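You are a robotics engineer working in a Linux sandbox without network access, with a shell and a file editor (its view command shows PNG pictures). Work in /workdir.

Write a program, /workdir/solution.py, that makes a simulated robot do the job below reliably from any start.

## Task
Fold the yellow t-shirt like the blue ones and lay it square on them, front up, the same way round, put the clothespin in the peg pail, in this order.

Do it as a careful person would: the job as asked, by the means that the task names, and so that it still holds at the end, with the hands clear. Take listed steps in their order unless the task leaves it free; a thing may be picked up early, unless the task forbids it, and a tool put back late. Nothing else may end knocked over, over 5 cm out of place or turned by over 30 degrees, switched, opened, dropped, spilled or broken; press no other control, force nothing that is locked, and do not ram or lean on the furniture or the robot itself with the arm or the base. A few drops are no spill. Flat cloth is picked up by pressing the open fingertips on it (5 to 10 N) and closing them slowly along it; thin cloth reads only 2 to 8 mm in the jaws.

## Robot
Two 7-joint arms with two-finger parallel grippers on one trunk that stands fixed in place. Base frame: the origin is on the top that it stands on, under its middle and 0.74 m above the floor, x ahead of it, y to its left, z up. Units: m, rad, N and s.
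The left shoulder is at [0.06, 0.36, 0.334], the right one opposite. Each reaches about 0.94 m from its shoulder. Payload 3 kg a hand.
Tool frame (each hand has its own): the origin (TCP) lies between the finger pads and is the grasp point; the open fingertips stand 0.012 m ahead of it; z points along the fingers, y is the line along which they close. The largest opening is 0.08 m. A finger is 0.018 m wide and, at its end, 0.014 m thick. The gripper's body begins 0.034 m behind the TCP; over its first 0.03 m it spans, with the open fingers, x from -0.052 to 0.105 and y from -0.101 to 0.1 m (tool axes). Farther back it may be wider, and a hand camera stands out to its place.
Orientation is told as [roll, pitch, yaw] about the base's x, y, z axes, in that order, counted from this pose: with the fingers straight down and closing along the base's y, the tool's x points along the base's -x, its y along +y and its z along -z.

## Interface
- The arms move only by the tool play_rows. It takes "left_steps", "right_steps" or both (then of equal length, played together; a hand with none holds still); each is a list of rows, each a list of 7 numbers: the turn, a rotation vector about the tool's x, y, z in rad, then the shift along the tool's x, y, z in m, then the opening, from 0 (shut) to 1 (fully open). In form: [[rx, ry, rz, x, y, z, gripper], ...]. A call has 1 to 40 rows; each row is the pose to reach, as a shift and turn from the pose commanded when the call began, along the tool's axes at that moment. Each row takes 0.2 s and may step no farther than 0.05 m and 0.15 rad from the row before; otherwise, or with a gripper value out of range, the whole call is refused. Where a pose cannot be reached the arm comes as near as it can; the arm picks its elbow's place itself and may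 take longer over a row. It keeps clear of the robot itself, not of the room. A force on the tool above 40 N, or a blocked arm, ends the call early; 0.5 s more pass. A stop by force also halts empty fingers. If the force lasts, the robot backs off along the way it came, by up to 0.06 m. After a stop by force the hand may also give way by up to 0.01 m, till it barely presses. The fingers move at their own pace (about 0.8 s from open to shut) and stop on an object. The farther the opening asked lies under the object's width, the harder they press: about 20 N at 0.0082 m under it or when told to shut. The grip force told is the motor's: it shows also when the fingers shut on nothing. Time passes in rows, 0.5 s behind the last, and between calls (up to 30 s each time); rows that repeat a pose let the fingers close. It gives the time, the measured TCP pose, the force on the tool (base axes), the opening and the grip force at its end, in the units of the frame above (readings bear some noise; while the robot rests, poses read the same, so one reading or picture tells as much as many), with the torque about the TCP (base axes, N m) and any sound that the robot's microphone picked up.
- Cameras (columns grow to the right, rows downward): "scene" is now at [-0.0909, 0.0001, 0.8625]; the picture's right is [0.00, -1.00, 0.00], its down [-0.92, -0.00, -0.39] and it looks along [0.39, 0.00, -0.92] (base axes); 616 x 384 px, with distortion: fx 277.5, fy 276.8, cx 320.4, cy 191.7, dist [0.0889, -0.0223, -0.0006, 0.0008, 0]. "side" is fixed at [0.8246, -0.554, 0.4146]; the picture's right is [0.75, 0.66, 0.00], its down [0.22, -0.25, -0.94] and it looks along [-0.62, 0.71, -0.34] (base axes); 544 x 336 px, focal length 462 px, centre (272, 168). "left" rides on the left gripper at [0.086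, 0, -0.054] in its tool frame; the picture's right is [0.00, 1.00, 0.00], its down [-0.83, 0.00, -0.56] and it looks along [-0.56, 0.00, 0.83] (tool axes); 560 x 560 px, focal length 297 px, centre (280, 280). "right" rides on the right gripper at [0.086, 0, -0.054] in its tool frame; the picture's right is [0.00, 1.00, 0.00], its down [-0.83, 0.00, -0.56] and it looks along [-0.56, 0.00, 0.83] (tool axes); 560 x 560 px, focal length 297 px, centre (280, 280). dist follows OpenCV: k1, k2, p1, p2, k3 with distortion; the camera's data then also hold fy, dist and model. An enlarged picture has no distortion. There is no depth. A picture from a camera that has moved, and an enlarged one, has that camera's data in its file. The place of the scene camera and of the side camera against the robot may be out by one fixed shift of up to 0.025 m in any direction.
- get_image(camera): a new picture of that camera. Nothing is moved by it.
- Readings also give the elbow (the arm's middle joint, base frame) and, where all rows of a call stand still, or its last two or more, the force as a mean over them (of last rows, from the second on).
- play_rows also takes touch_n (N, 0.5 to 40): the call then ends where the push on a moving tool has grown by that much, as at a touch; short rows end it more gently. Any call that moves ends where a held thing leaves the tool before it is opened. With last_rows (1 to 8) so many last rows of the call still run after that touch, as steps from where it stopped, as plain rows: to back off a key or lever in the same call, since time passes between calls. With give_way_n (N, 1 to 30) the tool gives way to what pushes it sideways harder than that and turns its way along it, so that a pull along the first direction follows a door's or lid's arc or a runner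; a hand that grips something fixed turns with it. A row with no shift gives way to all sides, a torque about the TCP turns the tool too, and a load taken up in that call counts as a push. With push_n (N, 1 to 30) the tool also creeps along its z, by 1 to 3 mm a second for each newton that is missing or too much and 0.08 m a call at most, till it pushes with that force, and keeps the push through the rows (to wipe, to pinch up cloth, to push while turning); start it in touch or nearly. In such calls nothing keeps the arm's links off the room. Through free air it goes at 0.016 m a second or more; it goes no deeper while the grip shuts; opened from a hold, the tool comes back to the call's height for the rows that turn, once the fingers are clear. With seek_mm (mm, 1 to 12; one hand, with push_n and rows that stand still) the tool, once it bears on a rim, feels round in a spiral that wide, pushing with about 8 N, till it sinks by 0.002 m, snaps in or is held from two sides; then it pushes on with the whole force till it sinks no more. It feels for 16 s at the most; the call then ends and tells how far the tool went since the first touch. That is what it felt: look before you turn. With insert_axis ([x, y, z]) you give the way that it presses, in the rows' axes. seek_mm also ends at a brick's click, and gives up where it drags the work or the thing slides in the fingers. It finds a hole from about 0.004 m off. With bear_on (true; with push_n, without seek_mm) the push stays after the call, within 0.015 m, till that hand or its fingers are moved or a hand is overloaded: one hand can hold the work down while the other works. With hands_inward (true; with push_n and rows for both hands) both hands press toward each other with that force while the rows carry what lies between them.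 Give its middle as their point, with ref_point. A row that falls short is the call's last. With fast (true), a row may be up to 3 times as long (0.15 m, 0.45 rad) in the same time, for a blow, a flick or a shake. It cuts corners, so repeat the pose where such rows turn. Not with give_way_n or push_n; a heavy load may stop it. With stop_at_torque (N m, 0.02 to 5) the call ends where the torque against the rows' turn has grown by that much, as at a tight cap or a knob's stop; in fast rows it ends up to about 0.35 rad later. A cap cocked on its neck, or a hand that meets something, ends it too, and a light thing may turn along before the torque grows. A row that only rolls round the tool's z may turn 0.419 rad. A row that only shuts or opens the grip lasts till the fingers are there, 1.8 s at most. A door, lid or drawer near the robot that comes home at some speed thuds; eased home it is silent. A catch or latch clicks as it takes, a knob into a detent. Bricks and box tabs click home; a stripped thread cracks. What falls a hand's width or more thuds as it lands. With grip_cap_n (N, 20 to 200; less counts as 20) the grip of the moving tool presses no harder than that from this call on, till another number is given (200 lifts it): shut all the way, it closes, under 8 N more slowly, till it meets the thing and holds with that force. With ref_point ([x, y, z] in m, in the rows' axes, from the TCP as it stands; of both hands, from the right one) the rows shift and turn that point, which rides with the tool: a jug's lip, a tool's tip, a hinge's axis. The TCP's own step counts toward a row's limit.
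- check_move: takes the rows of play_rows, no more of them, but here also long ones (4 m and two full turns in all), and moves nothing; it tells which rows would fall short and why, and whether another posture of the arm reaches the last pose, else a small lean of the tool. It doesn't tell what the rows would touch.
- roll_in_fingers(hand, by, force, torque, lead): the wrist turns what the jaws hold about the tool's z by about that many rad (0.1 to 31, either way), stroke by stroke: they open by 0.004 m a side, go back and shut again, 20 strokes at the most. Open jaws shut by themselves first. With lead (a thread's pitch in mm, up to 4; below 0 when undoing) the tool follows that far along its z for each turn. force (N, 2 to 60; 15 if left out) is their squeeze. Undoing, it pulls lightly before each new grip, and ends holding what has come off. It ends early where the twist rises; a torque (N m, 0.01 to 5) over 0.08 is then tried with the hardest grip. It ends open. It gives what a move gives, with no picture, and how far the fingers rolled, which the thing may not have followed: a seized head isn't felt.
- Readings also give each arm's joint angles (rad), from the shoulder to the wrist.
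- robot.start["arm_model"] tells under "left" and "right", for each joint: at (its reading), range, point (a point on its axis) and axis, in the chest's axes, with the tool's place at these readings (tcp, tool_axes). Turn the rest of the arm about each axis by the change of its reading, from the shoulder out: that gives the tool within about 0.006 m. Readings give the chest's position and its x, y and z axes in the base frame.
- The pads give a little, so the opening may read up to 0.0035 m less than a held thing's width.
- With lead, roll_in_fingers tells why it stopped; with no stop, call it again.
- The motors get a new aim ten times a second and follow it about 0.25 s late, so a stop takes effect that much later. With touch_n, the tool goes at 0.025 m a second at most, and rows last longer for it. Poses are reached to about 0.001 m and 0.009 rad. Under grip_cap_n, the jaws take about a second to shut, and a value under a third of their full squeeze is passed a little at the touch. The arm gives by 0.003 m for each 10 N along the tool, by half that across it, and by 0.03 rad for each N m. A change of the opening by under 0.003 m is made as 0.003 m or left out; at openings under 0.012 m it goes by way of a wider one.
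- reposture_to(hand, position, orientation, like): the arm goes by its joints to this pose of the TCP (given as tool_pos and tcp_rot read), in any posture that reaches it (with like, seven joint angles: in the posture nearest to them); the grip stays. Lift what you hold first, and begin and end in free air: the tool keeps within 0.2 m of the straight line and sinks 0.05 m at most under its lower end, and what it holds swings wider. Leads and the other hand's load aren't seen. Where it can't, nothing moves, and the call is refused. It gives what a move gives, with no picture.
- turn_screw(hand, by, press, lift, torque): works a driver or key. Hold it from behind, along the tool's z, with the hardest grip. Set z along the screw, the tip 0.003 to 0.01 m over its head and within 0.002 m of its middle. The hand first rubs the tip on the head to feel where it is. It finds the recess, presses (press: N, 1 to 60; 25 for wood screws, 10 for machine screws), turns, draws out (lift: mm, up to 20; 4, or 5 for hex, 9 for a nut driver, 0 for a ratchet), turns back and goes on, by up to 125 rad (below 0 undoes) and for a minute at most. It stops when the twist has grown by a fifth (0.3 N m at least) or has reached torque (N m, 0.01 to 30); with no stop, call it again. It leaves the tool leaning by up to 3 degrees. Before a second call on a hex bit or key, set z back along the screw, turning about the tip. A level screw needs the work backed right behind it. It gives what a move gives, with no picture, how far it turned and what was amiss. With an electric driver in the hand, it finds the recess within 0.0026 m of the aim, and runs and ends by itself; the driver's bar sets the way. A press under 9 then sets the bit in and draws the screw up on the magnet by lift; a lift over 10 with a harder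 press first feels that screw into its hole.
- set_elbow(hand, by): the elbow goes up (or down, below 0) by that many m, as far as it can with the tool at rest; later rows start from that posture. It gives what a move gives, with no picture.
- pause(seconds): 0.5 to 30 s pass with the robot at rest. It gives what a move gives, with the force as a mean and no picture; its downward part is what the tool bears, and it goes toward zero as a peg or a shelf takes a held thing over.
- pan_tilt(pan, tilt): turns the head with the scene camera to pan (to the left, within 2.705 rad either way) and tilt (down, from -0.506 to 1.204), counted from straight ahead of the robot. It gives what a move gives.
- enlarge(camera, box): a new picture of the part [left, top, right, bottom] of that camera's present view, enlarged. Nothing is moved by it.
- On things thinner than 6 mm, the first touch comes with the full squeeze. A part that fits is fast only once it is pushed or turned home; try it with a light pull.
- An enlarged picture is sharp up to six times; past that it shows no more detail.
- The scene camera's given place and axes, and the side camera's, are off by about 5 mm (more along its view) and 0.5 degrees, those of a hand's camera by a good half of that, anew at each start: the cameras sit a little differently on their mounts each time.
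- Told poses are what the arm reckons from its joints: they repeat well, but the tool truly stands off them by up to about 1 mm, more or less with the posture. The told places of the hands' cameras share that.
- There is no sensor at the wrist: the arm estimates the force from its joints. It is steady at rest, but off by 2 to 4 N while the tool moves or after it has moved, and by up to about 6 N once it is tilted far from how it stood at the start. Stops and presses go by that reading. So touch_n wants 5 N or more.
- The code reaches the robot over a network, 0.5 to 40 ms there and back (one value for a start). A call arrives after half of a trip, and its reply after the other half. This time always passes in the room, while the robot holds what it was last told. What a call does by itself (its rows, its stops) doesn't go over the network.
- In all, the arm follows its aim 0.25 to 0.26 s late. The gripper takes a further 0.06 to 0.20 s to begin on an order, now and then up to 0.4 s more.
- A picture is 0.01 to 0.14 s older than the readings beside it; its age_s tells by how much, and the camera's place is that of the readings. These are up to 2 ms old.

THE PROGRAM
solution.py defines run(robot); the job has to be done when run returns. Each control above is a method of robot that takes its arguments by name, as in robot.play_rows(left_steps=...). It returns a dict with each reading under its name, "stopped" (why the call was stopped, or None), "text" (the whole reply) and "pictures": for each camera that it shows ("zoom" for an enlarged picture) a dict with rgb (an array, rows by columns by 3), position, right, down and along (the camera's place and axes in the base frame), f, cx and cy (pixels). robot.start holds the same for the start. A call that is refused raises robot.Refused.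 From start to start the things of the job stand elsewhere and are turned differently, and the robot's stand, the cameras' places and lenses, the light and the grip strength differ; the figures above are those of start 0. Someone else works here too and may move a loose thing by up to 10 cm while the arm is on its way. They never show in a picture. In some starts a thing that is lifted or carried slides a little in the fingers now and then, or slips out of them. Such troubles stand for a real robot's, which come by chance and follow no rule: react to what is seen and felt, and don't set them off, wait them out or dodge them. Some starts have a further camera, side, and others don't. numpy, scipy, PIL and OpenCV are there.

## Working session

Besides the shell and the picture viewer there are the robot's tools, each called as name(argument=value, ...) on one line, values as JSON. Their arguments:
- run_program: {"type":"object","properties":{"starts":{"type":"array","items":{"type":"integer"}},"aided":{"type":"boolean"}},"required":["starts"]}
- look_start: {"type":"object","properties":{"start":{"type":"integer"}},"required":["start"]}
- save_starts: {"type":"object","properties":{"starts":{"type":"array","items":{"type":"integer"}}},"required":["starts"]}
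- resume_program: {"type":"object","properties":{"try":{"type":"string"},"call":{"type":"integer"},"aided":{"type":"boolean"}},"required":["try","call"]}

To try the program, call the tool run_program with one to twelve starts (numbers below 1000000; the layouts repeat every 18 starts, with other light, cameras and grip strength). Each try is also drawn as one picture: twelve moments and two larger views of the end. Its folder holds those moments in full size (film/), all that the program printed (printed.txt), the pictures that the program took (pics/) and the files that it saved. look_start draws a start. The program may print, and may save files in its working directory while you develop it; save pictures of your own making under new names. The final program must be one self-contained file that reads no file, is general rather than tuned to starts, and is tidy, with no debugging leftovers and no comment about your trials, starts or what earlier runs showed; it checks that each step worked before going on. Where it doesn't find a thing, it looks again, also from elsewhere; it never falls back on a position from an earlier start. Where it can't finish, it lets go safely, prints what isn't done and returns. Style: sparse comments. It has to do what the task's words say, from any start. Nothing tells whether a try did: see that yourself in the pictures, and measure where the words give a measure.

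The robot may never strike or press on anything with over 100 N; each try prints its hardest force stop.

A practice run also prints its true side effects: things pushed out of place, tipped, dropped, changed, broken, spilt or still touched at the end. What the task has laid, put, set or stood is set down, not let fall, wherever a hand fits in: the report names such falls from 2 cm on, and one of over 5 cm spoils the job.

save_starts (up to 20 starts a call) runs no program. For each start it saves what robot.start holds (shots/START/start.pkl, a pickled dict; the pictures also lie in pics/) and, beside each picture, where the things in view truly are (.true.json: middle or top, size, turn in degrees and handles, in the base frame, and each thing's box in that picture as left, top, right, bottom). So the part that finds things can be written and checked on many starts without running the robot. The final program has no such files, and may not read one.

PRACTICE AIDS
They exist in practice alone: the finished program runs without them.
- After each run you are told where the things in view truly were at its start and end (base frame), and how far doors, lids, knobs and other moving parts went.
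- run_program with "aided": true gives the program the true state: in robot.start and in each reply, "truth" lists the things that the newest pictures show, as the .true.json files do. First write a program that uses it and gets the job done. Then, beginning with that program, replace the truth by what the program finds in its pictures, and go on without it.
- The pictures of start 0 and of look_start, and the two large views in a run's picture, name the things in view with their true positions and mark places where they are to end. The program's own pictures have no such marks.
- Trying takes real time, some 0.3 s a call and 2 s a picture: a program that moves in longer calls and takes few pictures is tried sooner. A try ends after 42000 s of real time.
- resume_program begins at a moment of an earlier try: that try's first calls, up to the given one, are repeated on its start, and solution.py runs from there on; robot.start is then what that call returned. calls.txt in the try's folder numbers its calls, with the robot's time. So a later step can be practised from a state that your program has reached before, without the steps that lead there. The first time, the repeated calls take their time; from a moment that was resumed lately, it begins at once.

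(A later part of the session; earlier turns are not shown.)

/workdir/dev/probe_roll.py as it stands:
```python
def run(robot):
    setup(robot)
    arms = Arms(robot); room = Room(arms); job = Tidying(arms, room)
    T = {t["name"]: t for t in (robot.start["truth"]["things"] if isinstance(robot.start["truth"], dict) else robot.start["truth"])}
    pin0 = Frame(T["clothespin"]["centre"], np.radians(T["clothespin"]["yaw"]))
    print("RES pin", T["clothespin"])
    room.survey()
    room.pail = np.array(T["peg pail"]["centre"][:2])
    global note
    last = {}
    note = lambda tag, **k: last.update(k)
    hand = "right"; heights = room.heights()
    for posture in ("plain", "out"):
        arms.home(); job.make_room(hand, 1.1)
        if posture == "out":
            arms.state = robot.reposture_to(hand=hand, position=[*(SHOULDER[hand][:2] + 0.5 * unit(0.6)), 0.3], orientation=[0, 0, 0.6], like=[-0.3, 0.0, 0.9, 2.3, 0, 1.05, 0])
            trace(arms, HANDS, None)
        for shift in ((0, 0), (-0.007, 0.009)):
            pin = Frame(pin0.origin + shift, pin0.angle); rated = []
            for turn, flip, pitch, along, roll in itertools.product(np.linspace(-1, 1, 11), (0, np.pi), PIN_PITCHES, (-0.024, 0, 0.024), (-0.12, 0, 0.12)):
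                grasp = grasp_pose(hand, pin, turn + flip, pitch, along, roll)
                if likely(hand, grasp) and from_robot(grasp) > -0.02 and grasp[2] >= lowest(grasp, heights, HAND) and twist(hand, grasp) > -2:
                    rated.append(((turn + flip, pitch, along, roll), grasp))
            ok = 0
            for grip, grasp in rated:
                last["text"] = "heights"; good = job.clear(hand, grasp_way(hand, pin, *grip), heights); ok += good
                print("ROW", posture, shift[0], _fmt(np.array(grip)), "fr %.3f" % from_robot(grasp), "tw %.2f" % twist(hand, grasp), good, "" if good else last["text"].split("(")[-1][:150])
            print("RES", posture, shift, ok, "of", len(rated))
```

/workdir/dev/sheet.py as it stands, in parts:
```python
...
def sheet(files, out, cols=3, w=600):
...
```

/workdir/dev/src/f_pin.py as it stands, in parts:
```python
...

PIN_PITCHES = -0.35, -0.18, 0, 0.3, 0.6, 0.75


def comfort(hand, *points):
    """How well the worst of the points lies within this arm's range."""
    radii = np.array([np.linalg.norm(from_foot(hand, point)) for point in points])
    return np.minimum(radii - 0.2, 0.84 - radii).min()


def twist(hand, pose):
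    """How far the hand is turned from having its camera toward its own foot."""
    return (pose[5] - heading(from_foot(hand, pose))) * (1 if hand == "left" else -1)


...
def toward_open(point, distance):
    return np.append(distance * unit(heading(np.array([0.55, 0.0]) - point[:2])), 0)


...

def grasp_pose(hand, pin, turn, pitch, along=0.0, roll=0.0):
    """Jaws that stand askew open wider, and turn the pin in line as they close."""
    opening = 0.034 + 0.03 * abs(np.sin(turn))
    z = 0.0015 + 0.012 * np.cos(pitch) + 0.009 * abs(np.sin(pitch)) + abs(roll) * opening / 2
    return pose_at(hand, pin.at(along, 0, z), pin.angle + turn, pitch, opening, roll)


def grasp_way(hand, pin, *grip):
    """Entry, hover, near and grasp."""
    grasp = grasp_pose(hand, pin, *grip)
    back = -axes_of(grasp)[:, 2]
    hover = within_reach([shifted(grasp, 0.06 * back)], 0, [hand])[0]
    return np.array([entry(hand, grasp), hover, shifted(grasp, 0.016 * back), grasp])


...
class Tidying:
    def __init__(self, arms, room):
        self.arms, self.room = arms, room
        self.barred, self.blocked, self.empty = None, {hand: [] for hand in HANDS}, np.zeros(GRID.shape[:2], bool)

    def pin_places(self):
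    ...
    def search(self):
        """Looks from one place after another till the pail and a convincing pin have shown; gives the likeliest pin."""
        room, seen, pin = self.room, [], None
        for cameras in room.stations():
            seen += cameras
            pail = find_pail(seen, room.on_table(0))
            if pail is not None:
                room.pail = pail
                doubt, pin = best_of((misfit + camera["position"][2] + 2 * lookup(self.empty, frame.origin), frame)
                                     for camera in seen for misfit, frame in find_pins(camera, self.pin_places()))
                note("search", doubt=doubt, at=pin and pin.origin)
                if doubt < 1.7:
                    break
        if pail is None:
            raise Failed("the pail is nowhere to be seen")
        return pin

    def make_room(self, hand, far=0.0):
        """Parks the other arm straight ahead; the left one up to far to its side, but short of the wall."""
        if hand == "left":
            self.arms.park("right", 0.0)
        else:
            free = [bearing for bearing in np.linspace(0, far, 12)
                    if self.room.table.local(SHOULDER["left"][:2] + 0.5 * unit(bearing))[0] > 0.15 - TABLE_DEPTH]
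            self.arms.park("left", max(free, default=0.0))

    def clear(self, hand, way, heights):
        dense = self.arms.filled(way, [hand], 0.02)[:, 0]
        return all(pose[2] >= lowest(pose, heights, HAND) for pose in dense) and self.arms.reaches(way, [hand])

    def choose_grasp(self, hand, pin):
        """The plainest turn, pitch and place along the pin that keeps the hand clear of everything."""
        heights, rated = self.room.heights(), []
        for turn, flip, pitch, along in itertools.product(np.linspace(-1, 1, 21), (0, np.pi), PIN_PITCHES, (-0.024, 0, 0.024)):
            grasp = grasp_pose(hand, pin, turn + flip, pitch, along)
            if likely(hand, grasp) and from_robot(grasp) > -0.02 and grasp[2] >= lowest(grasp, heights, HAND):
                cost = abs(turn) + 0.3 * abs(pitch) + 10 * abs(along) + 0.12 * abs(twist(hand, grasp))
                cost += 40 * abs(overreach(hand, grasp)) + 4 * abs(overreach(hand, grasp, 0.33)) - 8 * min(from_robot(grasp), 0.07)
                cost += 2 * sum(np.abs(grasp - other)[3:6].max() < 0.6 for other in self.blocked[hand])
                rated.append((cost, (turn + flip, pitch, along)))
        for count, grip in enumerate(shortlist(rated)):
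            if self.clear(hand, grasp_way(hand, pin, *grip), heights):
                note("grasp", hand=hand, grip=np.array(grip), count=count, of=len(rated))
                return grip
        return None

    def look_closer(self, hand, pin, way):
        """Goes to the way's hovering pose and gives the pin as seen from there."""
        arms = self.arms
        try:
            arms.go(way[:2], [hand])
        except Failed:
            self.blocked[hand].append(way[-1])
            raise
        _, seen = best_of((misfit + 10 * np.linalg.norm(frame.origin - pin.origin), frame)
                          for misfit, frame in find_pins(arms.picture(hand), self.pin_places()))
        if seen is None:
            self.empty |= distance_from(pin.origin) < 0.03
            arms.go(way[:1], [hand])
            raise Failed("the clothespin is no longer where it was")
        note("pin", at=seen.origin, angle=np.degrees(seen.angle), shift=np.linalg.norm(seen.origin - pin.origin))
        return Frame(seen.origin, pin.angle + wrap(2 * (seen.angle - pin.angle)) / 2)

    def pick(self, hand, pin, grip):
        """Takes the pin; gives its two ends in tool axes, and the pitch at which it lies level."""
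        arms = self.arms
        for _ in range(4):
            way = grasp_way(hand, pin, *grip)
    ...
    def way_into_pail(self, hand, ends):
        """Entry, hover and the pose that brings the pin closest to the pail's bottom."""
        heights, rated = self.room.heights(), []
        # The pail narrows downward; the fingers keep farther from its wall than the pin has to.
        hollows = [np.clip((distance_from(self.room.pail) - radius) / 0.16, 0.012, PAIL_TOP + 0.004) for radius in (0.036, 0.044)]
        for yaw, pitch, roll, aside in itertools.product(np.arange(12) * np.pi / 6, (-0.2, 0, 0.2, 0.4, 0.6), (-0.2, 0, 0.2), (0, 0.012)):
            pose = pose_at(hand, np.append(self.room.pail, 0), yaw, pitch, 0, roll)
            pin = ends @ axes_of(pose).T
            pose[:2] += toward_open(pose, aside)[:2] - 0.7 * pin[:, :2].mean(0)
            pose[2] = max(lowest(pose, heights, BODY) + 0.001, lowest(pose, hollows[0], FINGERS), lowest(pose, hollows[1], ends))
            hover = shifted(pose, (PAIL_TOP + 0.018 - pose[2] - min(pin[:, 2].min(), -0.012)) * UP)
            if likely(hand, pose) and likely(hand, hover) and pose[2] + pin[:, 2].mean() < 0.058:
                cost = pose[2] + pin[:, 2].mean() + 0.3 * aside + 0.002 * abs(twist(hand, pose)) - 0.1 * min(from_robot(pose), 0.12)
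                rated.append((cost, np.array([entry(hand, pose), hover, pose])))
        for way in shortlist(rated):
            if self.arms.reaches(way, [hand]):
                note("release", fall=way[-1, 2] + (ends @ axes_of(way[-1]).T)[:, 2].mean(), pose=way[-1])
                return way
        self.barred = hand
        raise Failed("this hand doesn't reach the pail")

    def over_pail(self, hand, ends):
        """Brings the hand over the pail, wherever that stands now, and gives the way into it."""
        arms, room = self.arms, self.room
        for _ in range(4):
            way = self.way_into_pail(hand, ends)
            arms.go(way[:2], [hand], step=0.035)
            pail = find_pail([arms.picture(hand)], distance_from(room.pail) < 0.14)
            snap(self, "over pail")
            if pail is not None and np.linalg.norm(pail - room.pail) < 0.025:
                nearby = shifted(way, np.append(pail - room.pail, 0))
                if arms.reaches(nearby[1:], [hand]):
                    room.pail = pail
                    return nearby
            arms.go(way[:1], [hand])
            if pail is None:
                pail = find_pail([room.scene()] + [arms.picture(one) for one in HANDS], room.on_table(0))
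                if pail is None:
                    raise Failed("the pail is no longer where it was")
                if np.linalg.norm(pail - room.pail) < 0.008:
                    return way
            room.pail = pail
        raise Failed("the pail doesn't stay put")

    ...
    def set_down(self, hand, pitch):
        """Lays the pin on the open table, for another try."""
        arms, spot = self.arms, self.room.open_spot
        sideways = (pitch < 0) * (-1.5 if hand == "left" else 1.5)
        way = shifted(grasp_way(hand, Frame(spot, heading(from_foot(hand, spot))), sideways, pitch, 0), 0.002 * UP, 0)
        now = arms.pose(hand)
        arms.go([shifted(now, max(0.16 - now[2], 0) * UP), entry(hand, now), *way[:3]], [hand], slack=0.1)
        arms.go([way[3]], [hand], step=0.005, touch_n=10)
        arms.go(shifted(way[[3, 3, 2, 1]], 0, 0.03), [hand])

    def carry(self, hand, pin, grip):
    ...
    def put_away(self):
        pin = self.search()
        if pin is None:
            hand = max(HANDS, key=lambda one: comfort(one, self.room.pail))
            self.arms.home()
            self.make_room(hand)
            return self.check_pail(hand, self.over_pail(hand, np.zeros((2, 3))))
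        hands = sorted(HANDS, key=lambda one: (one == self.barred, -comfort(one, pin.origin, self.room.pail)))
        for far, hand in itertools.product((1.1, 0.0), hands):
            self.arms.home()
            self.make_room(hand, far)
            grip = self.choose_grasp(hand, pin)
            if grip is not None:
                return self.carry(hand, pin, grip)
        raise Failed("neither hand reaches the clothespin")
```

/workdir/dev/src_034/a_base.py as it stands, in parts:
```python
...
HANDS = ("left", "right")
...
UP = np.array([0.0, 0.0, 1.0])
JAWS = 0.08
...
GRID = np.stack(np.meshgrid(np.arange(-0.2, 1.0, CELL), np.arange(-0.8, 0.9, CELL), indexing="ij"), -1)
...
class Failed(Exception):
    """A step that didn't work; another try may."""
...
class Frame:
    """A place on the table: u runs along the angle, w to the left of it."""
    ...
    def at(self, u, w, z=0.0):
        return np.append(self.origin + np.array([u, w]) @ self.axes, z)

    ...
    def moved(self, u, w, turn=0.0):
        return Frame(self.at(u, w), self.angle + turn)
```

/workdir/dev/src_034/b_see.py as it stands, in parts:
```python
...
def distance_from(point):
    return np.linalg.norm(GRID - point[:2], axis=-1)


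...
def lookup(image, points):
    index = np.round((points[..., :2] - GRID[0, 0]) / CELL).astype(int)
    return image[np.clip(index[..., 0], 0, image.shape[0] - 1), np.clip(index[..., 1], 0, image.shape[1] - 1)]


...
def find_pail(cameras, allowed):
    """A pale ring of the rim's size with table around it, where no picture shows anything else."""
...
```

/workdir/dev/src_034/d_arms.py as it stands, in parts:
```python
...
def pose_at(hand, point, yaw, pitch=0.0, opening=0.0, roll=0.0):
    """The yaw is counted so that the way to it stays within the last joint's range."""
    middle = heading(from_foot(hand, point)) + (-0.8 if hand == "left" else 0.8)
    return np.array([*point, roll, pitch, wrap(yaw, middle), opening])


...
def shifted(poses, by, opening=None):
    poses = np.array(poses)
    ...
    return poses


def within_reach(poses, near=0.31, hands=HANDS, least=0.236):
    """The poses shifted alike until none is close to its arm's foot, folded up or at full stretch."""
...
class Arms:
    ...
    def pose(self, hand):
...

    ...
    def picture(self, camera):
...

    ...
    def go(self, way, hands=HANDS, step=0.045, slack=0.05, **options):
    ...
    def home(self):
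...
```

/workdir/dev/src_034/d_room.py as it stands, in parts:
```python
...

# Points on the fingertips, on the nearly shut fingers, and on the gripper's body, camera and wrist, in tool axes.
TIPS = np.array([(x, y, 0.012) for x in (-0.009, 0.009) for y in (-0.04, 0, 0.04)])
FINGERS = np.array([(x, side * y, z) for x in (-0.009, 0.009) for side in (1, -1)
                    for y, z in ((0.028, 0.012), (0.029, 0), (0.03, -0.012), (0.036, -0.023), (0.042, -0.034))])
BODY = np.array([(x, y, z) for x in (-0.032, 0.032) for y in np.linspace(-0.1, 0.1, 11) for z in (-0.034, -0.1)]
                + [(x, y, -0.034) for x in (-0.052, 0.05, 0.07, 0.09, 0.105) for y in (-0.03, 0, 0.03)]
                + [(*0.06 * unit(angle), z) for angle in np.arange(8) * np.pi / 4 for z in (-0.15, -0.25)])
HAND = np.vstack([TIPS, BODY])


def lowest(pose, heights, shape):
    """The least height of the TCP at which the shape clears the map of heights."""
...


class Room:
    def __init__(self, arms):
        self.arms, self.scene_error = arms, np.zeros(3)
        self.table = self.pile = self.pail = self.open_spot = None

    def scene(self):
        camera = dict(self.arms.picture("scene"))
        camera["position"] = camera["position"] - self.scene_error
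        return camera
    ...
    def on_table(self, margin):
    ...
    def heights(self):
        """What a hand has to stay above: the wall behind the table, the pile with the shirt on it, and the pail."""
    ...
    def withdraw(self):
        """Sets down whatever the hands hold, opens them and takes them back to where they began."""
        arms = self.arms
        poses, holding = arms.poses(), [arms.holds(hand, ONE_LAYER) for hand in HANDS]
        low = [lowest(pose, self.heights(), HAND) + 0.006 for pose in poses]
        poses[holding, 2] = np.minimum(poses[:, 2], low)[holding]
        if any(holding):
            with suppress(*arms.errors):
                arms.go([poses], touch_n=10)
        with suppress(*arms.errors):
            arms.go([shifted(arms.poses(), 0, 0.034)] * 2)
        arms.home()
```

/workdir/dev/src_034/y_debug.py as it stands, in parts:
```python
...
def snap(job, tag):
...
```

```bash
cd /workdir/runs/036_start54; grep "^ROW plain 0" log.txt | sed 's/ROW plain 0 //; s/the arm would meet//; s/no clear posture reaches the last pose from here/NCP/; s/another posture of the arm reaches the last pose/OTHER/' | cut -c1-170
```

```text
[-1.0, -0.35, 0.024, -0.12] fr -0.008 tw -1.30 False heights
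[-1.0, -0.35, 0.024, 0.0] fr -0.014 tw -1.30 False heights
[-1.0, -0.18, 0.024, -0.12] fr -0.009 tw -1.30 False row 29:  the robot's body; short by 0.008 m and 0.0 rad; no clear posture reaches the last pose from he
[-1.0, -0.18, 0.024, 0.0] fr -0.013 tw -1.30 False row 28:  the robot's body; short by 0.029 m and 0.0 rad; no clear posture reaches the last pose from he
[-1.0, 0.0, 0.024, -0.12] fr -0.007 tw -1.30 False row 29:  the robot's body; short by 0.019 m and 0.0 rad; no clear posture reaches the last pose from he
[-1.0, 0.0, 0.024, 0.0] fr -0.013 tw -1.30 False row 28:  the robot's body; short by 0.035 m and 0.0 rad; no clear posture reaches the last pose from he
[-0.8, -0.35, 0.024, -0.12] fr -0.013 tw -1.50 False heights
[-0.8, -0.18, 0.024, -0.12] fr -0.010 tw -1.50 False row 31:  the robot's body; short by 0.011 m and 0.0 rad; no clear posture reaches the last pose from he
[-0.8, -0.18, 0.024, 0.0] fr -0.020 tw -1.50 False row 30:  the robot's body; short by 0.029 m and 0.0 rad; no clear posture reaches the last pose from he
[-0.8, 0.0, 0.024, -0.12] fr -0.006 tw -1.50 False row 31:  the robot's body; short by 0.019 m and 0.0 rad; no clear posture reaches the last pose from he
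[-0.8, 0.0, 0.024, 0.0] fr -0.009 tw -1.50 False row 30:  the robot's body; short by 0.035 m and 0.0 rad; no clear posture reaches the last pose from he
[-0.8, 0.0, 0.024, 0.12] fr -0.018 tw -1.50 False row 30:  the robot's body; short by 0.011 m and 0.0 rad; no clear posture reaches the last pose fro
[2.342, 0.3, 0.024, 0.12] fr -0.013 tw 1.64 False row 16:  the robot's body; short by 0.016 m and 0.0 rad; no clear posture reaches the last pose from he
[2.342, 0.6, 0.024, 0.12] fr -0.015 tw 1.64 False row 16:  the robot's body; short by 0.029 m and 0.0 rad; no clear posture reaches the last pose from he
[2.342, 0.75, 0.024, 0.12] fr -0.016 tw 1.64 False row 16:  the robot's body; short by 0.03 m and 0.0 rad; no clear posture reaches the last pose from her
[-0.6, -0.35, 0.024, -0.12] fr -0.018 tw -1.70 False heights
[-0.6, -0.18, 0.024, 0.0] fr -0.013 tw -1.70 False row 32:  the robot's body; short by 0.03 m and 0.0 rad; no clear posture reaches the last pose from her
[-0.6, 0.0, 0.024, 0.0] fr 0.001 tw -1.70 False row 31:  the robot's body; short by 0.034 m and 0.0 rad; no clear posture reaches the last pose from he
[-0.4, -0.35, 0.024, 0.0] fr -0.013 tw -1.90 False heights
[-0.4, -0.18, 0.024, 0.0] fr 0.002 tw -1.90 False row 28:  the robot's body; short by 0.004 m and 1.484 rad; no clear posture reaches
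[-0.4, 0.0, 0.0, 0.0] fr -0.008 tw -1.93 False row 27:  the robot's body; short by 0.004 m and 1.449 rad; no clear posture rea
[-0.4, 0.0, 0.024, 0.0] fr 0.006 tw -1.90 False row 27:  the robot's body; short by 0.005 m and 1.501 rad; no clear posture rea
[-0.4, 0.3, -0.024, 0.0] fr -0.018 tw -1.96 False heights
[2.742, -0.18, -0.024, 0.0] fr -0.020 tw 1.18 False row 16:  the other arm; short by 0.015 m and 0.0 rad; no clear posture reaches the last pose from h
[2.942, -0.18, -0.024, 0.0] fr -0.006 tw 0.98 False row 17:  the robot's body; short by 0.034 m and 0.0 rad; no clear posture reaches the last pose from he
[2.942, -0.18, 0.0, 0.0] fr 0.016 tw 1.01 False heights
[2.942, 0.0, -0.024, 0.0] fr -0.011 tw 0.98 False row 17:  the robot's body; short by 0.035 m and 0.0 rad; no clear posture reaches the last pose from he
[2.942, 0.0, 0.0, 0.0] fr 0.011 tw 1.01 False row 17:  the robot's body; short by 0.033 m and 0.0 rad; no clear posture reaches the last pose from he
[3.142, -0.35, -0.024, 0.0] fr 0.003 tw 0.78 False heights
[3.142, -0.18, -0.024, 0.0] fr -0.004 tw 0.78 False row 18:  the robot's body; short by 0.037 m and 0.0 rad; NCP; 
[3.142, 0.0, -0.024, 0.0] fr -0.012 tw 0.78 False row 17:  the robot's body; short by 0.035 m and 0.0 rad; no clear posture reaches the last pose from he
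[3.142, 0.0, 0.0, 0.0] fr 0.011 tw 0.81 False row 18:  the robot's body; short by 0.018 m and 0.0 rad; NCP)
[3.342, -0.35, -0.024, 0.0] fr 0.007 tw 0.58 False heights
[3.342, -0.18, -0.024, 0.0] fr -0.002 tw 0.58 False row 18:  the robot's body; short by 0.038 m and 0.0 rad; NCP; 
[3.342, 0.0, -0.024, 0.0] fr -0.011 tw 0.58 False row 17:  the robot's body; short by 0.018 m and 0.0 rad; no clear posture reaches the last pose from he
[3.342, 0.0, 0.0, 0.0] fr 0.010 tw 0.61 False row 19:  the robot's body; short by 0.044 m and 0.0 rad; NCP; it d
[3.542, -0.35, -0.024, 0.0] fr 0.011 tw 0.38 False row 20:  the robot's body; short by 0.012 m and 0.0 rad; NCP; it does 
[3.542, -0.18, -0.024, 0.0] fr 0.002 tw 0.38 False row 19:  the robot's body; short by 0.044 m and 0.0 rad; NCP; it d
[3.542, 0.0, -0.024, 0.0] fr -0.012 tw 0.38 False row 17:  the robot's body; short by 0.018 m and 0.0 rad; no clear posture reaches the last pose from he
[3.542, 0.0, 0.0, 0.0] fr 0.010 tw 0.41 False row 19:  the robot's body; short by 0.045 m and 0.0 rad; NCP; it d
[3.742, -0.35, -0.024, -0.12] fr 0.009 tw 0.18 False heights
[3.742, -0.35, -0.024, 0.0] fr 0.009 tw 0.18 False row 21:  the robot's body; short by 0.012 m and 0.0 rad; NCP; it does 
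[3.742, -0.35, -0.024, 0.12] fr 0.007 tw 0.18 False heights
[3.742, -0.35, 0.0, 0.0] fr -0.000 tw 0.21 False heights
[3.742, -0.35, 0.0, 0.12] fr -0.000 tw 0.21 False row 18:  the robot's body; short by 0.029 m and 0.0 rad; another posture of the arm reaches the last po
[3.742, -0.18, -0.024, 0.0] fr 0.001 tw 0.18 False row 18:  the robot's body; short by 0.019 m and 0.0 rad; NCP; 
[3.742, -0.18, 0.0, 0.0] fr 0.021 tw 0.21 False row 18:  the robot's body; short by 0.026 m and 0.0 rad; OTHER)
[3.742, 0.0, -0.024, 0.0] fr -0.010 tw 0.18 False row 17:  the robot's body; short by 0.018 m and 0.0 rad; no clear posture reaches the last pose from he
[3.742, 0.0, 0.0, 0.0] fr 0.013 tw 0.21 False row 19:  the robot's body; short by 0.045 m and 0.0 rad; NCP; it d
[3.942, -0.35, -0.024, -0.12] fr 0.004 tw -0.02 False row 24:  the robot's body; short by 0.008 m and 0.0 rad; NCP; it does 
[3.942, -0.35, -0.024, 0.0] fr 0.004 tw -0.02 False row 22:  the robot's body; short by 0.015 m and 0.0 rad; NCP; it does 
[3.942, -0.35, -0.024, 0.12] fr 0.001 tw -0.02 False row 22:  the robot's body; short by 0.011 m and 0.0 rad; NCP; it d
[3.942, -0.35, 0.0, 0.0] fr 0.001 tw 0.01 False row 20:  the robot's body; short by 0.044 m and 0.0 rad; OTHER)
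[3.942, -0.35, 0.0, 0.12] fr 0.013 tw 0.01 False row 21:  the robot's body; short by 0.021 m and 0.0 rad; OTHER)
[3.942, -0.18, -0.024, -0.12] fr -0.003 tw -0.02 False row 21:  the robot's body; short by 0.034 m and 0.0 rad; NCP; it d
[3.942, -0.18, -0.024, 0.0] fr -0.004 tw -0.02 False row 19:  the robot's body; short by 0.032 m and 0.0 rad; NCP; 
[3.942, -0.18, -0.024, 0.12] fr -0.007 tw -0.02 False heights
[3.942, -0.18, 0.0, 0.0] fr 0.017 tw 0.01 False row 19:  the robot's body; short by 0.015 m and 0.0 rad; OTHER)
[3.942, -0.18, 0.0, 0.12] fr 0.014 tw 0.01 False row 19:  the robot's body; short by 0.01 m and 0.0 rad; OTHER)
[3.942, 0.0, -0.024, -0.12] fr -0.011 tw -0.02 False row 18:  the robot's body; short by 0.017 m and 0.0 rad; no clear posture reaches the last pose from he
[3.942, 0.0, -0.024, 0.0] fr -0.012 tw -0.02 False row 17:  the robot's body; short by 0.018 m and 0.0 rad; no clear posture reaches the last pose from he
[3.942, 0.0, -0.024, 0.12] fr -0.019 tw -0.02 False heights
[3.942, 0.0, 0.0, 0.0] fr 0.009 tw 0.01 False row 19:  the robot's body; short by 0.045 m and 0.0 rad; NCP; it d
[3.942, 0.0, 0.0, 0.12] fr 0.002 tw 0.01 False row 18:  the robot's body; short by 0.038 m and 0.0 rad; NCP; 
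[4.142, -0.35, -0.024, -0.12] fr 0.004 tw -0.22 True 
[4.142, -0.35, 0.0, -0.12] fr -0.003 tw -0.19 False heights
[4.142, -0.35, 0.0, 0.0] fr 0.007 tw -0.19 False row 20:  the robot's body; short by 0.021 m and 0.0 rad; another posture of the arm reaches the last po
[4.142, -0.35, 0.0, 0.12] fr 0.016 tw -0.19 True 
[4.142, -0.18, -0.024, -0.12] fr -0.005 tw -0.22 False row 23:  the robot's body; short by 0.03 m and 0.0 rad; NCP; it do
[4.142, -0.18, 0.0, 0.0] fr 0.013 tw -0.19 True 
[4.142, -0.18, 0.0, 0.12] fr 0.013 tw -0.19 True 
[4.142, 0.0, -0.024, -0.12] fr -0.010 tw -0.22 False row 19:  the robot's body; short by 0.013 m and 0.0 rad; no clear posture reaches the last pose from he
[4.142, 0.0, -0.024, 0.0] fr -0.013 tw -0.22 False row 18:  the robot's body; short by 0.018 m and 0.0 rad; no clear posture reaches the last pose from he
[4.142, 0.0, 0.0, 0.0] fr 0.007 tw -0.19 False row 19:  the robot's body; short by 0.005 m and 0.0 rad; NCP; 
[4.142, 0.0, 0.0, 0.12] fr -0.001 tw -0.19 False row 19:  the robot's body; short by 0.047 m and 0.0 rad; NCP; 
```

```bash
cd /workdir/runs; ls 033_start36; python3 - <<'E'
import cv2,numpy as np,glob
a=cv2.imread(glob.glob('/workdir/runs/033_start36/snap*pin_grasped.png')[0]); print(a.shape)
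F=sorted(glob.glob('/workdir/runs/033_start36/film/*.png')); print(F)
b=cv2.imread('/workdir/runs/036_start54/pics/000_scene.png')
b=cv2.resize(b,(a.shape[1],b.shape[0]*a.shape[1]//b.shape[1]))
cv2.imwrite('/workdir/pics/sheet.png',np.vstack([a,b]))
E
grep -B4 "pin grasped" 033_start36/log.txt | cut -c1-220
```

```text
calls.txt
film
film.png
log.txt
pics
printed.txt
solution.pyTraceback (most recent call last):
  File "<stdin>", line 2, in <module>
IndexError: list index out of range
```

View /workdir/pics/sheet.png

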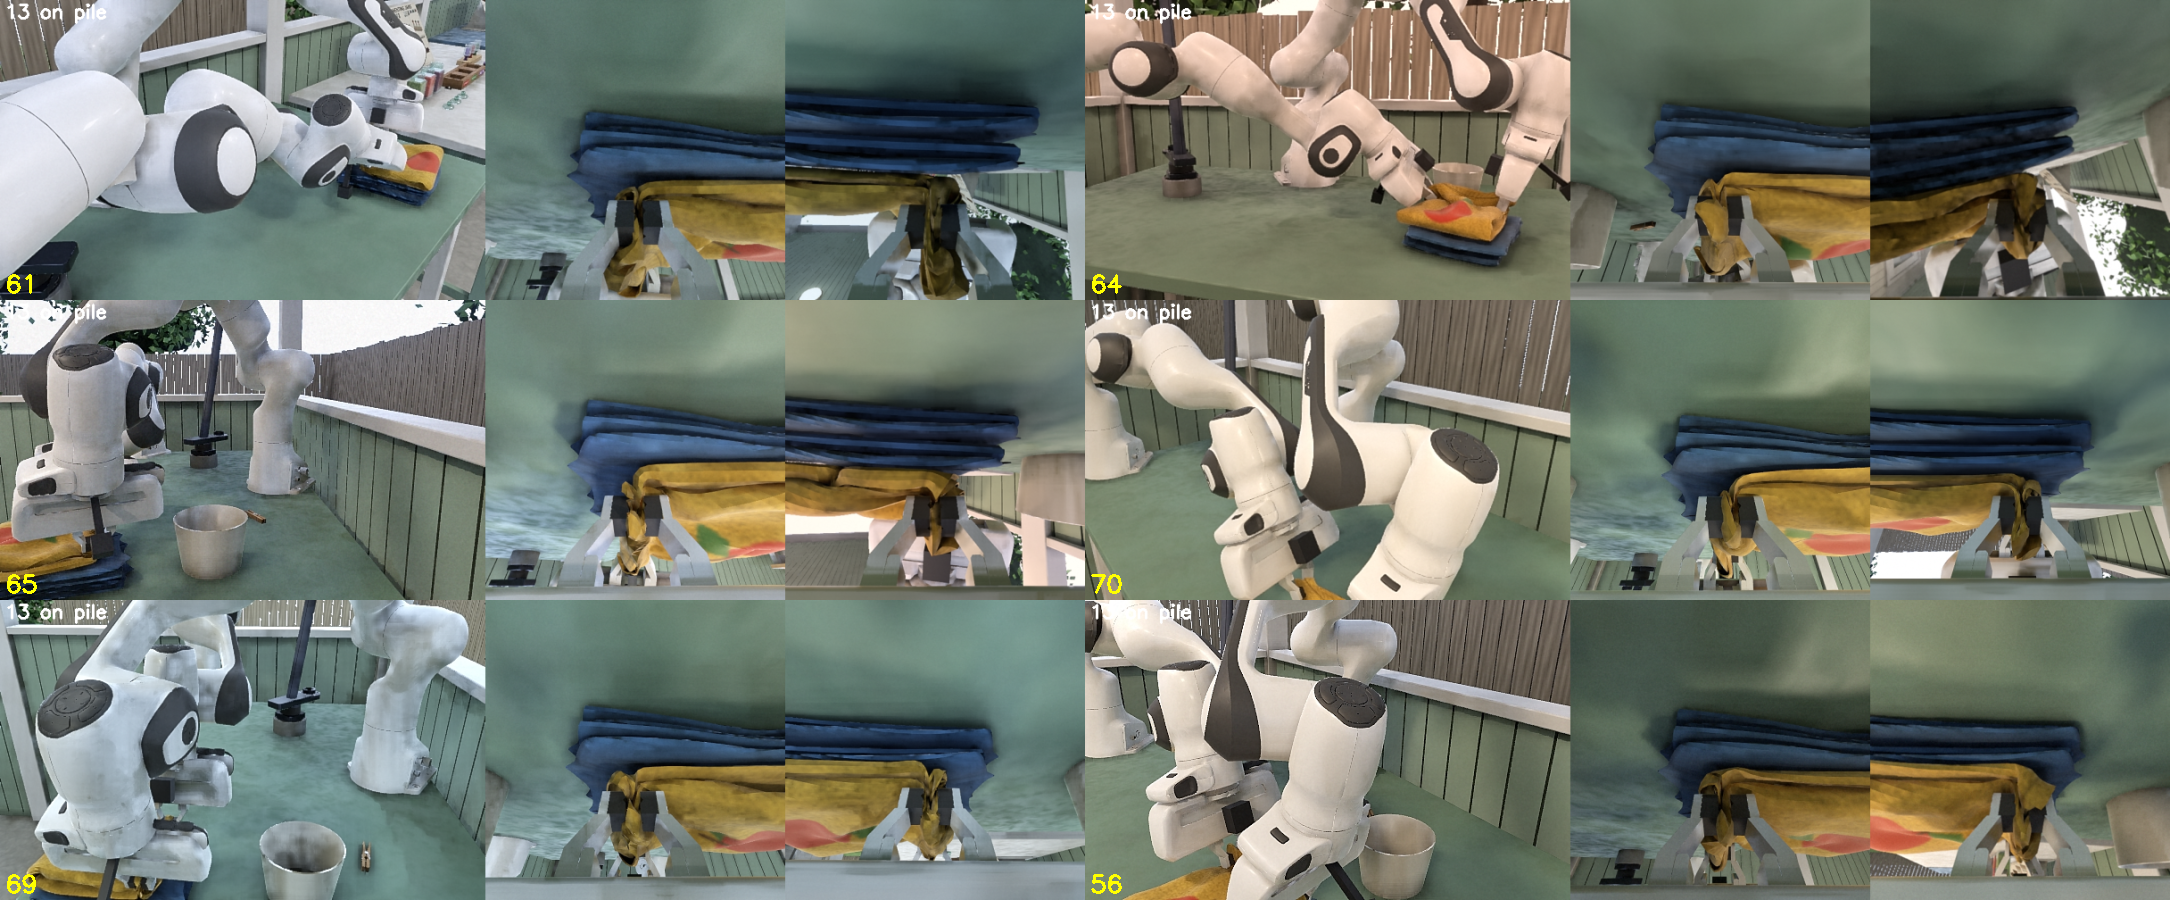

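```bash
cd /workdir/dev; python3 - <<'E'
s=open('src/f_pin.py').read()
a=s.index('def grasp_pose'); b=s.index('def grasp_way')
s=s[:a]+'''def grasp_pose(hand, pin, turn, pitch, along=0.0, aside=0.0, roll=0.0):
    """Jaws that stand askew or aside open wider, and bring the pin in line as they close."""
    opening = min(0.034 + 0.03 * abs(np.sin(turn)) + 2 * abs(aside), JAWS)
    z = 0.0015 + 0.012 * np.cos(pitch) + 0.009 * abs(np.sin(pitch)) + abs(roll) * opening / 2
    return pose_at(hand, pin.moved(along, 0, turn).at(0, aside, z), pin.angle + turn, pitch, opening, roll)


'''+s[b:]
open('src/f_pin.py','w').write(s)
s=open('probe_roll.py').read()
s=s.replace('("plain", "out")','("plain",)').replace('turn, flip, pitch, along, roll in','turn, flip, pitch, along, aside, roll in').replace('(-0.024, 0, 0.024), (-0.12, 0, 0.12))','(-0.024, 0, 0.024), (-0.015, 0, 0.015), (-0.12, 0, 0.12))').replace('pitch, along, roll)','pitch, along, aside, roll)').replace('((0, 0), (-0.007, 0.009))','((0, 0), (-0.007, 0.009), (0.005, 0.01), (-0.01, -0.005))').replace("> -2:","> -1:")
open('probe_roll.py','w').write(s)
E
./mk.sh probe_roll.py
```

```text
(no output)
```

run_program(starts=[54], aided=true)

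```text
start 54: the program ran to its end; ended at 27 s after 574 calls; force stops 0; side effects: none; picture: runs/037_start54/film.png
truly, at the start (base frame, m): small yellow t-shirt middle [0.354, -0.155, 0.002], its own corners (two of the hem, then the upper outer ends) [[0.605, -0.291, 0.002], [0.563, 0.039, 0.002], [0.208, 0.081, 0.003], [0.272, -0.419, 0.003]], the middle of its top edge [0.153, -0.18, 0.002], 100% lying open; clothespin middle [0.006, 0.215, 0.005], turned -131.0 degrees; peg pail middle [0.199, 0.224, 0.043], turned 154.0 degrees; small folded blue t-shirt middle [0.488, 0.245, 0.031], turned 86.0 degrees; small folded blue t-shirt middle [0.478, 0.246, 0.01], turned 83.0 degrees
truly, at the end (base frame, m): small yellow t-shirt middle [0.354, -0.155, 0.002], its own corners (two of the hem, then the upper outer ends) [[0.605, -0.291, 0.002], [0.563, 0.039, 0.002], [0.208, 0.081, 0.003], [0.272, -0.419, 0.003]], the middle of its top edge [0.153, -0.18, 0.002], 100% lying open; clothespin middle [0.006, 0.215, 0.005], turned -131.0 degrees; peg pail middle [0.199, 0.224, 0.043], turned 154.0 degrees; jar of pickles middle [0.31, 0.885, 0.055], turned 90.0 degrees; jar of peppers middle [0.31, 0.975, 0.055], turned 90.0 degrees; jar of beets middle [0.31, 1.065, 0.055], turned 90.0 degrees
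```

```bash
cd /workdir/runs/037_start54; grep RES log.txt; grep "^ROW.*True" log.txt | cut -c10-100; grep "^ROW" log.txt | grep -o "True\|heights\|meet the [a-z' ]*\|another posture" | sort | uniq -c
```

```text
RES pin {'name': 'clothespin', 'centre': [0.006, 0.215, 0.005], 'size': [0.072, 0.012, 0.01], 'yaw': -131.0, 'tilt': 0, 'foot_top_z': [0.0, 0.01]}
RES plain (0, 0) 30 of 224
RES plain (-0.007, 0.009) 8 of 142
RES plain (0.005, 0.01) 19 of 192
RES plain (-0.01, -0.005) 14 of 163
 0 [3.142, 0.0, 0.024, -0.015, 0.0] fr 0.023 tw 0.82 True 
 0 [3.342, -0.35, 0.0, -0.015, 0.12] fr -0.008 tw 0.59 True 
 0 [3.342, -0.18, 0.0, -0.015, 0.0] fr 0.022 tw 0.59 True 
 0 [3.342, 0.0, 0.0, -0.015, 0.0] fr 0.016 tw 0.59 True 
 0 [3.342, 0.0, 0.0, -0.015, 0.12] fr 0.016 tw 0.59 True 
 0 [3.342, 0.0, 0.024, -0.015, 0.0] fr 0.012 tw 0.62 True 
 0 [3.342, 0.0, 0.024, -0.015, 0.12] fr 0.009 tw 0.62 True 
 0 [3.542, -0.18, 0.0, -0.015, 0.0] fr 0.024 tw 0.39 True 
 0 [3.542, 0.0, 0.024, -0.015, 0.0] fr 0.009 tw 0.42 True 
 0 [3.542, 0.0, 0.024, -0.015, 0.12] fr 0.007 tw 0.42 True 
 0 [3.742, -0.35, 0.0, -0.015, 0.0] fr -0.003 tw 0.18 True 
 0 [3.742, -0.18, 0.0, -0.015, 0.0] fr 0.021 tw 0.18 True 
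 0 [3.742, 0.0, 0.024, -0.015, 0.0] fr 0.015 tw 0.21 True 
 0 [3.742, 0.0, 0.024, -0.015, 0.12] fr 0.015 tw 0.21 True 
 0 [3.942, -0.35, 0.0, -0.015, -0.12] fr -0.003 tw -0.02 True 
 0 [3.942, -0.35, 0.0, -0.015, 0.12] fr 0.015 tw -0.02 True 
 0 [3.942, -0.18, 0.0, -0.015, -0.12] fr 0.015 tw -0.02 True 
 0 [3.942, -0.18, 0.0, -0.015, 0.0] fr 0.012 tw -0.02 True 
 0 [3.942, -0.18, 0.0, 0.0, 0.0] fr 0.017 tw 0.01 True 
 0 [3.942, -0.18, 0.0, 0.0, 0.12] fr 0.014 tw 0.01 True 
 0 [3.942, 0.0, 0.024, -0.015, 0.0] fr 0.016 tw 0.01 True 
 0 [3.942, 0.0, 0.024, -0.015, 0.12] fr 0.018 tw 0.01 True 
 0 [4.142, -0.35, 0.0, -0.015, -0.12] fr 0.006 tw -0.22 True 
 0 [4.142, -0.35, 0.0, 0.0, 0.12] fr 0.016 tw -0.19 True 
 0 [4.142, -0.35, 0.024, -0.015, 0.12] fr 0.006 tw -0.19 True 
 0 [4.142, -0.18, 0.0, -0.015, -0.12] fr 0.009 tw -0.22 True 
 0 [4.142, -0.18, 0.0, 0.0, 0.0] fr 0.013 tw -0.19 True 
 0 [4.142, -0.18, 0.0, 0.0, 0.12] fr 0.013 tw -0.19 True 
 0 [4.142, -0.18, 0.024, -0.015, 0.12] fr 0.014 tw -0.19 True 
 0 [4.142, 0.0, 0.024, -0.015, 0.0] fr 0.017 tw -0.19 True 
 -0.007 [3.542, -0.18, 0.0, -0.015, 0.12] fr 0.019 tw 0.40 True 
 -0.007 [3.742, -0.35, 0.0, -0.015, 0.0] fr 0.007 tw 0.19 True 
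 -0.007 [3.742, 0.0, 0.024, -0.015, 0.12] fr 0.018 tw 0.22 True 
 -0.007 [3.942, -0.35, 0.0, -0.015, 0.12] fr 0.010 tw -0.01 True 
 -0.007 [3.942, 0.0, 0.024, -0.015, 0.12] fr 0.013 tw 0.02 True 
 -0.007 [4.142, -0.35, 0.0, -0.015, -0.12] fr 0.011 tw -0.21 True 
 -0.007 [4.142, -0.35, 0.024, -0.015, 0.12] fr 0.014 tw -0.18 True 
 -0.007 [4.142, -0.18, 0.024, -0.015, 0.12] fr 0.014 tw -0.18 True 
 0.005 [3.342, -0.35, 0.0, -0.015, 0.12] fr 0.003 tw 0.58 True 
 0.005 [3.342, 0.0, 0.024, -0.015, 0.0] fr 0.021 tw 0.61 True 
 0.005 [3.342, 0.0, 0.024, -0.015, 0.12] fr 0.018 tw 0.61 True 
 0.005 [3.542, -0.35, 0.0, -0.015, 0.0] fr 0.013 tw 0.38 True 
 0.005 [3.542, 0.0, 0.024, -0.015, 0.0] fr 0.019 tw 0.41 True 
 0.005 [3.542, 0.0, 0.024, -0.015, 0.12] fr 0.018 tw 0.41 True 
 0.005 [3.742, -0.35, 0.0, 0.0, 0.0] fr 0.009 tw 0.20 True 
 0.005 [3.742, -0.35, 0.024, -0.015, 0.0] fr -0.011 tw 0.20 True 
 0.005 [3.742, 0.0, 0.024, -0.015, 0.0] fr 0.020 tw 0.20 True 
 0.005 [3.742, 0.0, 0.024, -0.015, 0.12] fr 0.014 tw 0.20 True 
 0.005 [3.942, -0.35, 0.0, -0.015, -0.12] fr 0.007 tw -0.03 True 
 0.005 [3.942, -0.35, 0.0, 0.0, 0.12] fr 0.011 tw -0.00 True 
 0.005 [3.942, 0.0, 0.024, -0.015, 0.0] fr 0.016 tw 0.00 True 
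 0.005 [4.142, -0.35, 0.0, 0.0, -0.12] fr 0.008 tw -0.20 True 
 0.005 [4.142, -0.35, 0.0, 0.015, 0.12] fr 0.008 tw -0.18 True 
 0.005 [4.142, -0.35, 0.024, -0.015, -0.12] fr -0.006 tw -0.20 True 
 0.005 [4.142, -0.35, 0.024, -0.015, 0.12] fr 0.017 tw -0.20 True 
 0.005 [4.142, -0.35, 0.024, 0.0, 0.12] fr 0.009 tw -0.17 True 
 0.005 [4.142, -0.18, 0.024, -0.015, 0.12] fr 0.016 tw -0.20 True 
 -0.01 [3.342, -0.35, -0.024, -0.015, 0.12] fr 0.007 tw 0.58 True 
 -0.01 [3.342, 0.0, 0.0, -0.015, 0.0] fr 0.022 tw 0.61 True 
 -0.01 [3.342, 0.0, 0.0, -0.015, 0.12] fr 0.020 tw 0.61 True 
 -0.01 [3.542, -0.35, -0.024, -0.015, 0.0] fr 0.015 tw 0.37 True 
 -0.01 [3.542, 0.0, 0.0, -0.015, 0.0] fr 0.018 tw 0.40 True 
 -0.01 [3.542, 0.0, 0.0, -0.015, 0.12] fr 0.020 tw 0.40 True 
 -0.01 [3.742, -0.35, 0.0, -0.015, 0.0] fr -0.007 tw 0.20 True 
 -0.01 [3.942, -0.18, 0.0, -0.015, 0.12] fr 0.017 tw 0.00 True 
 -0.01 [4.142, -0.35, -0.024, 0.0, -0.12] fr 0.011 tw -0.20 True 
 -0.01 [4.142, -0.35, 0.0, -0.015, -0.12] fr -0.002 tw -0.20 True 
 -0.01 [4.142, -0.35, 0.0, -0.015, 0.12] fr 0.019 tw -0.20 True 
 -0.01 [4.142, -0.35, 0.0, 0.0, 0.12] fr 0.011 tw -0.17 True 
 -0.01 [4.142, -0.18, 0.0, -0.015, 0.0] fr 0.015 tw -0.20 True 
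 -0.01 [4.142, -0.18, 0.0, -0.015, 0.12] fr 0.012 tw -0.20 True 
     71 True
     64 another posture
    156 heights
     48 meet the other arm
    446 meet the robot's body
```

```bash
cd /workdir/dev; python3 - <<'E'
s=open('src/f_pin.py').read()
def rep(a,b):
    global s
    assert s.count(a)==1,(s.count(a),a); s=s.replace(a,b)
rep("[:160]]","[:250]]")
rep('''PIN_PITCHES = -0.35, -0.18, 0, 0.3, 0.6, 0.75
''','''# A grip is the jaws' turn against the pin, their pitch, their place along and beside the pin, and their roll.
GRIPS = list(itertools.product(np.linspace(-1, 1, 11), (-0.35, -0.18, 0, 0.3, 0.6, 0.75),
                               (-0.024, 0, 0.024), (-0.015, 0, 0.015), (-0.12, 0, 0.12)))
GRIP_COSTS = 1, 0.3, 10, 25, 3
''')
rep('''        self.barred, self.blocked, self.empty = None, {hand: [] for hand in HANDS}, np.zeros(GRID.shape[:2], bool)
''','''        self.blocked = {hand: [] for hand in HANDS}  # grasps on the way to which the arm was stopped
        self.beyond = {hand: np.zeros(GRID.shape[:2], bool) for hand in HANDS}  # where the pail was out of reach
        self.empty = np.zeros(GRID.shape[:2], bool)  # where a closer look found no pin
''')
rep('''        """The plainest turn, pitch and place along the pin that keeps the hand clear of everything."""
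''','''        """The plainest grip that keeps the hand clear of everything."""
''')
rep('''        for turn, flip, pitch, along in itertools.product(np.linspace(-1, 1, 21), (0, np.pi), PIN_PITCHES, (-0.024, 0, 0.024)):
            grasp = grasp_pose(hand, pin, turn + flip, pitch, along)
''','''        for (turn, *rest), flip in itertools.product(GRIPS, (0, np.pi)):
            grasp = grasp_pose(hand, pin, turn + flip, *rest)
''')
rep("cost = abs(turn) + 0.3 * abs(pitch) + 10 * abs(along) + 0.12 * abs(twist(hand, grasp))","cost = np.abs([turn, *rest]) @ GRIP_COSTS + 0.12 * abs(twist(hand, grasp))")
rep("rated.append((cost, (turn + flip, pitch, along)))","rated.append((cost, (turn + flip, *rest)))")
rep("        self.barred = hand\n","        self.beyond[hand] |= distance_from(self.room.pail) < 0.03\n")
rep("key=lambda one: (one == self.barred, -comfort(one, pin.origin, self.room.pail)))","key=lambda one: (lookup(self.beyond[one], self.room.pail), -comfort(one, pin.origin, self.room.pail)))")
rep('''        for far, hand in itertools.product((1.1, 0.0), hands):
            self.arms.home()
            self.make_room(hand, far)
            grip = self.choose_grasp(hand, pin)
            if grip is not None:
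                return self.carry(hand, pin, grip)
''','''        # From afar the pin may seem a little deeper in a corner than it is; the closer look tells.
        for doubt, far, hand in itertools.product((0, 0.02), (1.1, 0.0), hands):
            self.arms.home()
            self.make_room(hand, far)
            guess = Frame(pin.origin + toward_open(pin.origin, doubt)[:2], pin.angle)
            grip = self.choose_grasp(hand, guess)
            if grip is not None:
                return self.carry(hand, guess, grip)
''')
rep('''            pail = find_pail([arms.picture(hand)], distance_from(room.pail) < 0.14)
''','''            cameras, around = [arms.picture(hand)], distance_from(room.pail) < 0.14
            pail = find_pail(cameras, around)
''')
rep('''            arms.go(way[:1], [hand])
            if pail is None:
                pail = find_pail([room.scene()] + [arms.picture(one) for one in HANDS], room.on_table(0))
                if pail is None:
                    raise Failed("the pail is no longer where it was")
                if np.linalg.norm(pail - room.pail) < 0.008:
                    return way
            room.pail = pail
''','''            if pail is None:
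                arms.go([within_reach([shifted(way[1], 0.15 * UP)], 0.3, [hand])], [hand], slack=0.1)
                cameras.append(arms.picture(hand))
                snap(self, "higher")
            arms.go(way[:1], [hand])
            if pail is None:
                pail = find_pail(cameras + [room.scene()] + [arms.picture(one) for one in HANDS], around)
                if pail is None:
                    raise Failed("the pail is no longer where it was")
                if np.linalg.norm(pail - room.pail) < 0.008:
                    return way
            room.pail = pail
''')
rep("sideways, pitch, 0), 0.002","sideways, pitch), 0.002")
open('src/f_pin.py','w').write(s)

s=open('src/d_room.py').read()
rep('''TIPS = np.array([(x, y, 0.012) for x in (-0.009, 0.009) for y in (-0.04, 0, 0.04)])
''','')
rep("# Points on the fingertips, on the nearly shut fingers, and","# Points on the nearly shut fingers, and")
rep('''HAND = np.vstack([TIPS, BODY])

''','''
''')
rep('''class Room:''','''def lowest_hand(pose, heights):
    tips = [(x, side * (pose[6] / 2 + 0.02), 0.012) for x in (-0.009, 0.009) for side in (-1, 0, 1)]
    return lowest(pose, heights, np.vstack([tips, BODY]))


class Room:''')
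rep("lowest(pose, self.heights(), HAND)","lowest_hand(pose, self.heights())")
open('src/d_room.py','w').write(s)
s=open('src/f_pin.py').read()
rep("lowest(pose, heights, HAND)","lowest_hand(pose, heights)")
rep("lowest(grasp, heights, HAND)","lowest_hand(grasp, heights)")
open('src/f_pin.py','w').write(s)
E
grep -n "HAND\b" src/*.py; sed -n 1,28p src/d_room.py
```

```text
# What stands where

# Points on the nearly shut fingers, and on the gripper's body, camera and wrist, in tool axes.
FINGERS = np.array([(x, side * y, z) for x in (-0.009, 0.009) for side in (1, -1)
                    for y, z in ((0.028, 0.012), (0.029, 0), (0.03, -0.012), (0.036, -0.023), (0.042, -0.034))])
BODY = np.array([(x, y, z) for x in (-0.032, 0.032) for y in np.linspace(-0.1, 0.1, 11) for z in (-0.034, -0.1)]
                + [(x, y, -0.034) for x in (-0.052, 0.05, 0.07, 0.09, 0.105) for y in (-0.03, 0, 0.03)]
                + [(*0.06 * unit(angle), z) for angle in np.arange(8) * np.pi / 4 for z in (-0.15, -0.25)])


def lowest(pose, heights, shape):
    """The least height of the TCP at which the shape clears the map of heights."""
    offsets = shape @ axes_of(pose).T
    return np.max(lookup(heights, pose[:3] + offsets) - offsets[:, 2])


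def lowest_hand(pose, heights):
    tips = [(x, side * (pose[6] / 2 + 0.02), 0.012) for x in (-0.009, 0.009) for side in (-1, 0, 1)]
    return lowest(pose, heights, np.vstack([tips, BODY]))


class Room:
    def __init__(self, arms):
        self.arms, self.scene_error = arms, np.zeros(3)
        self.table = self.pile = self.pail = self.open_spot = None
```

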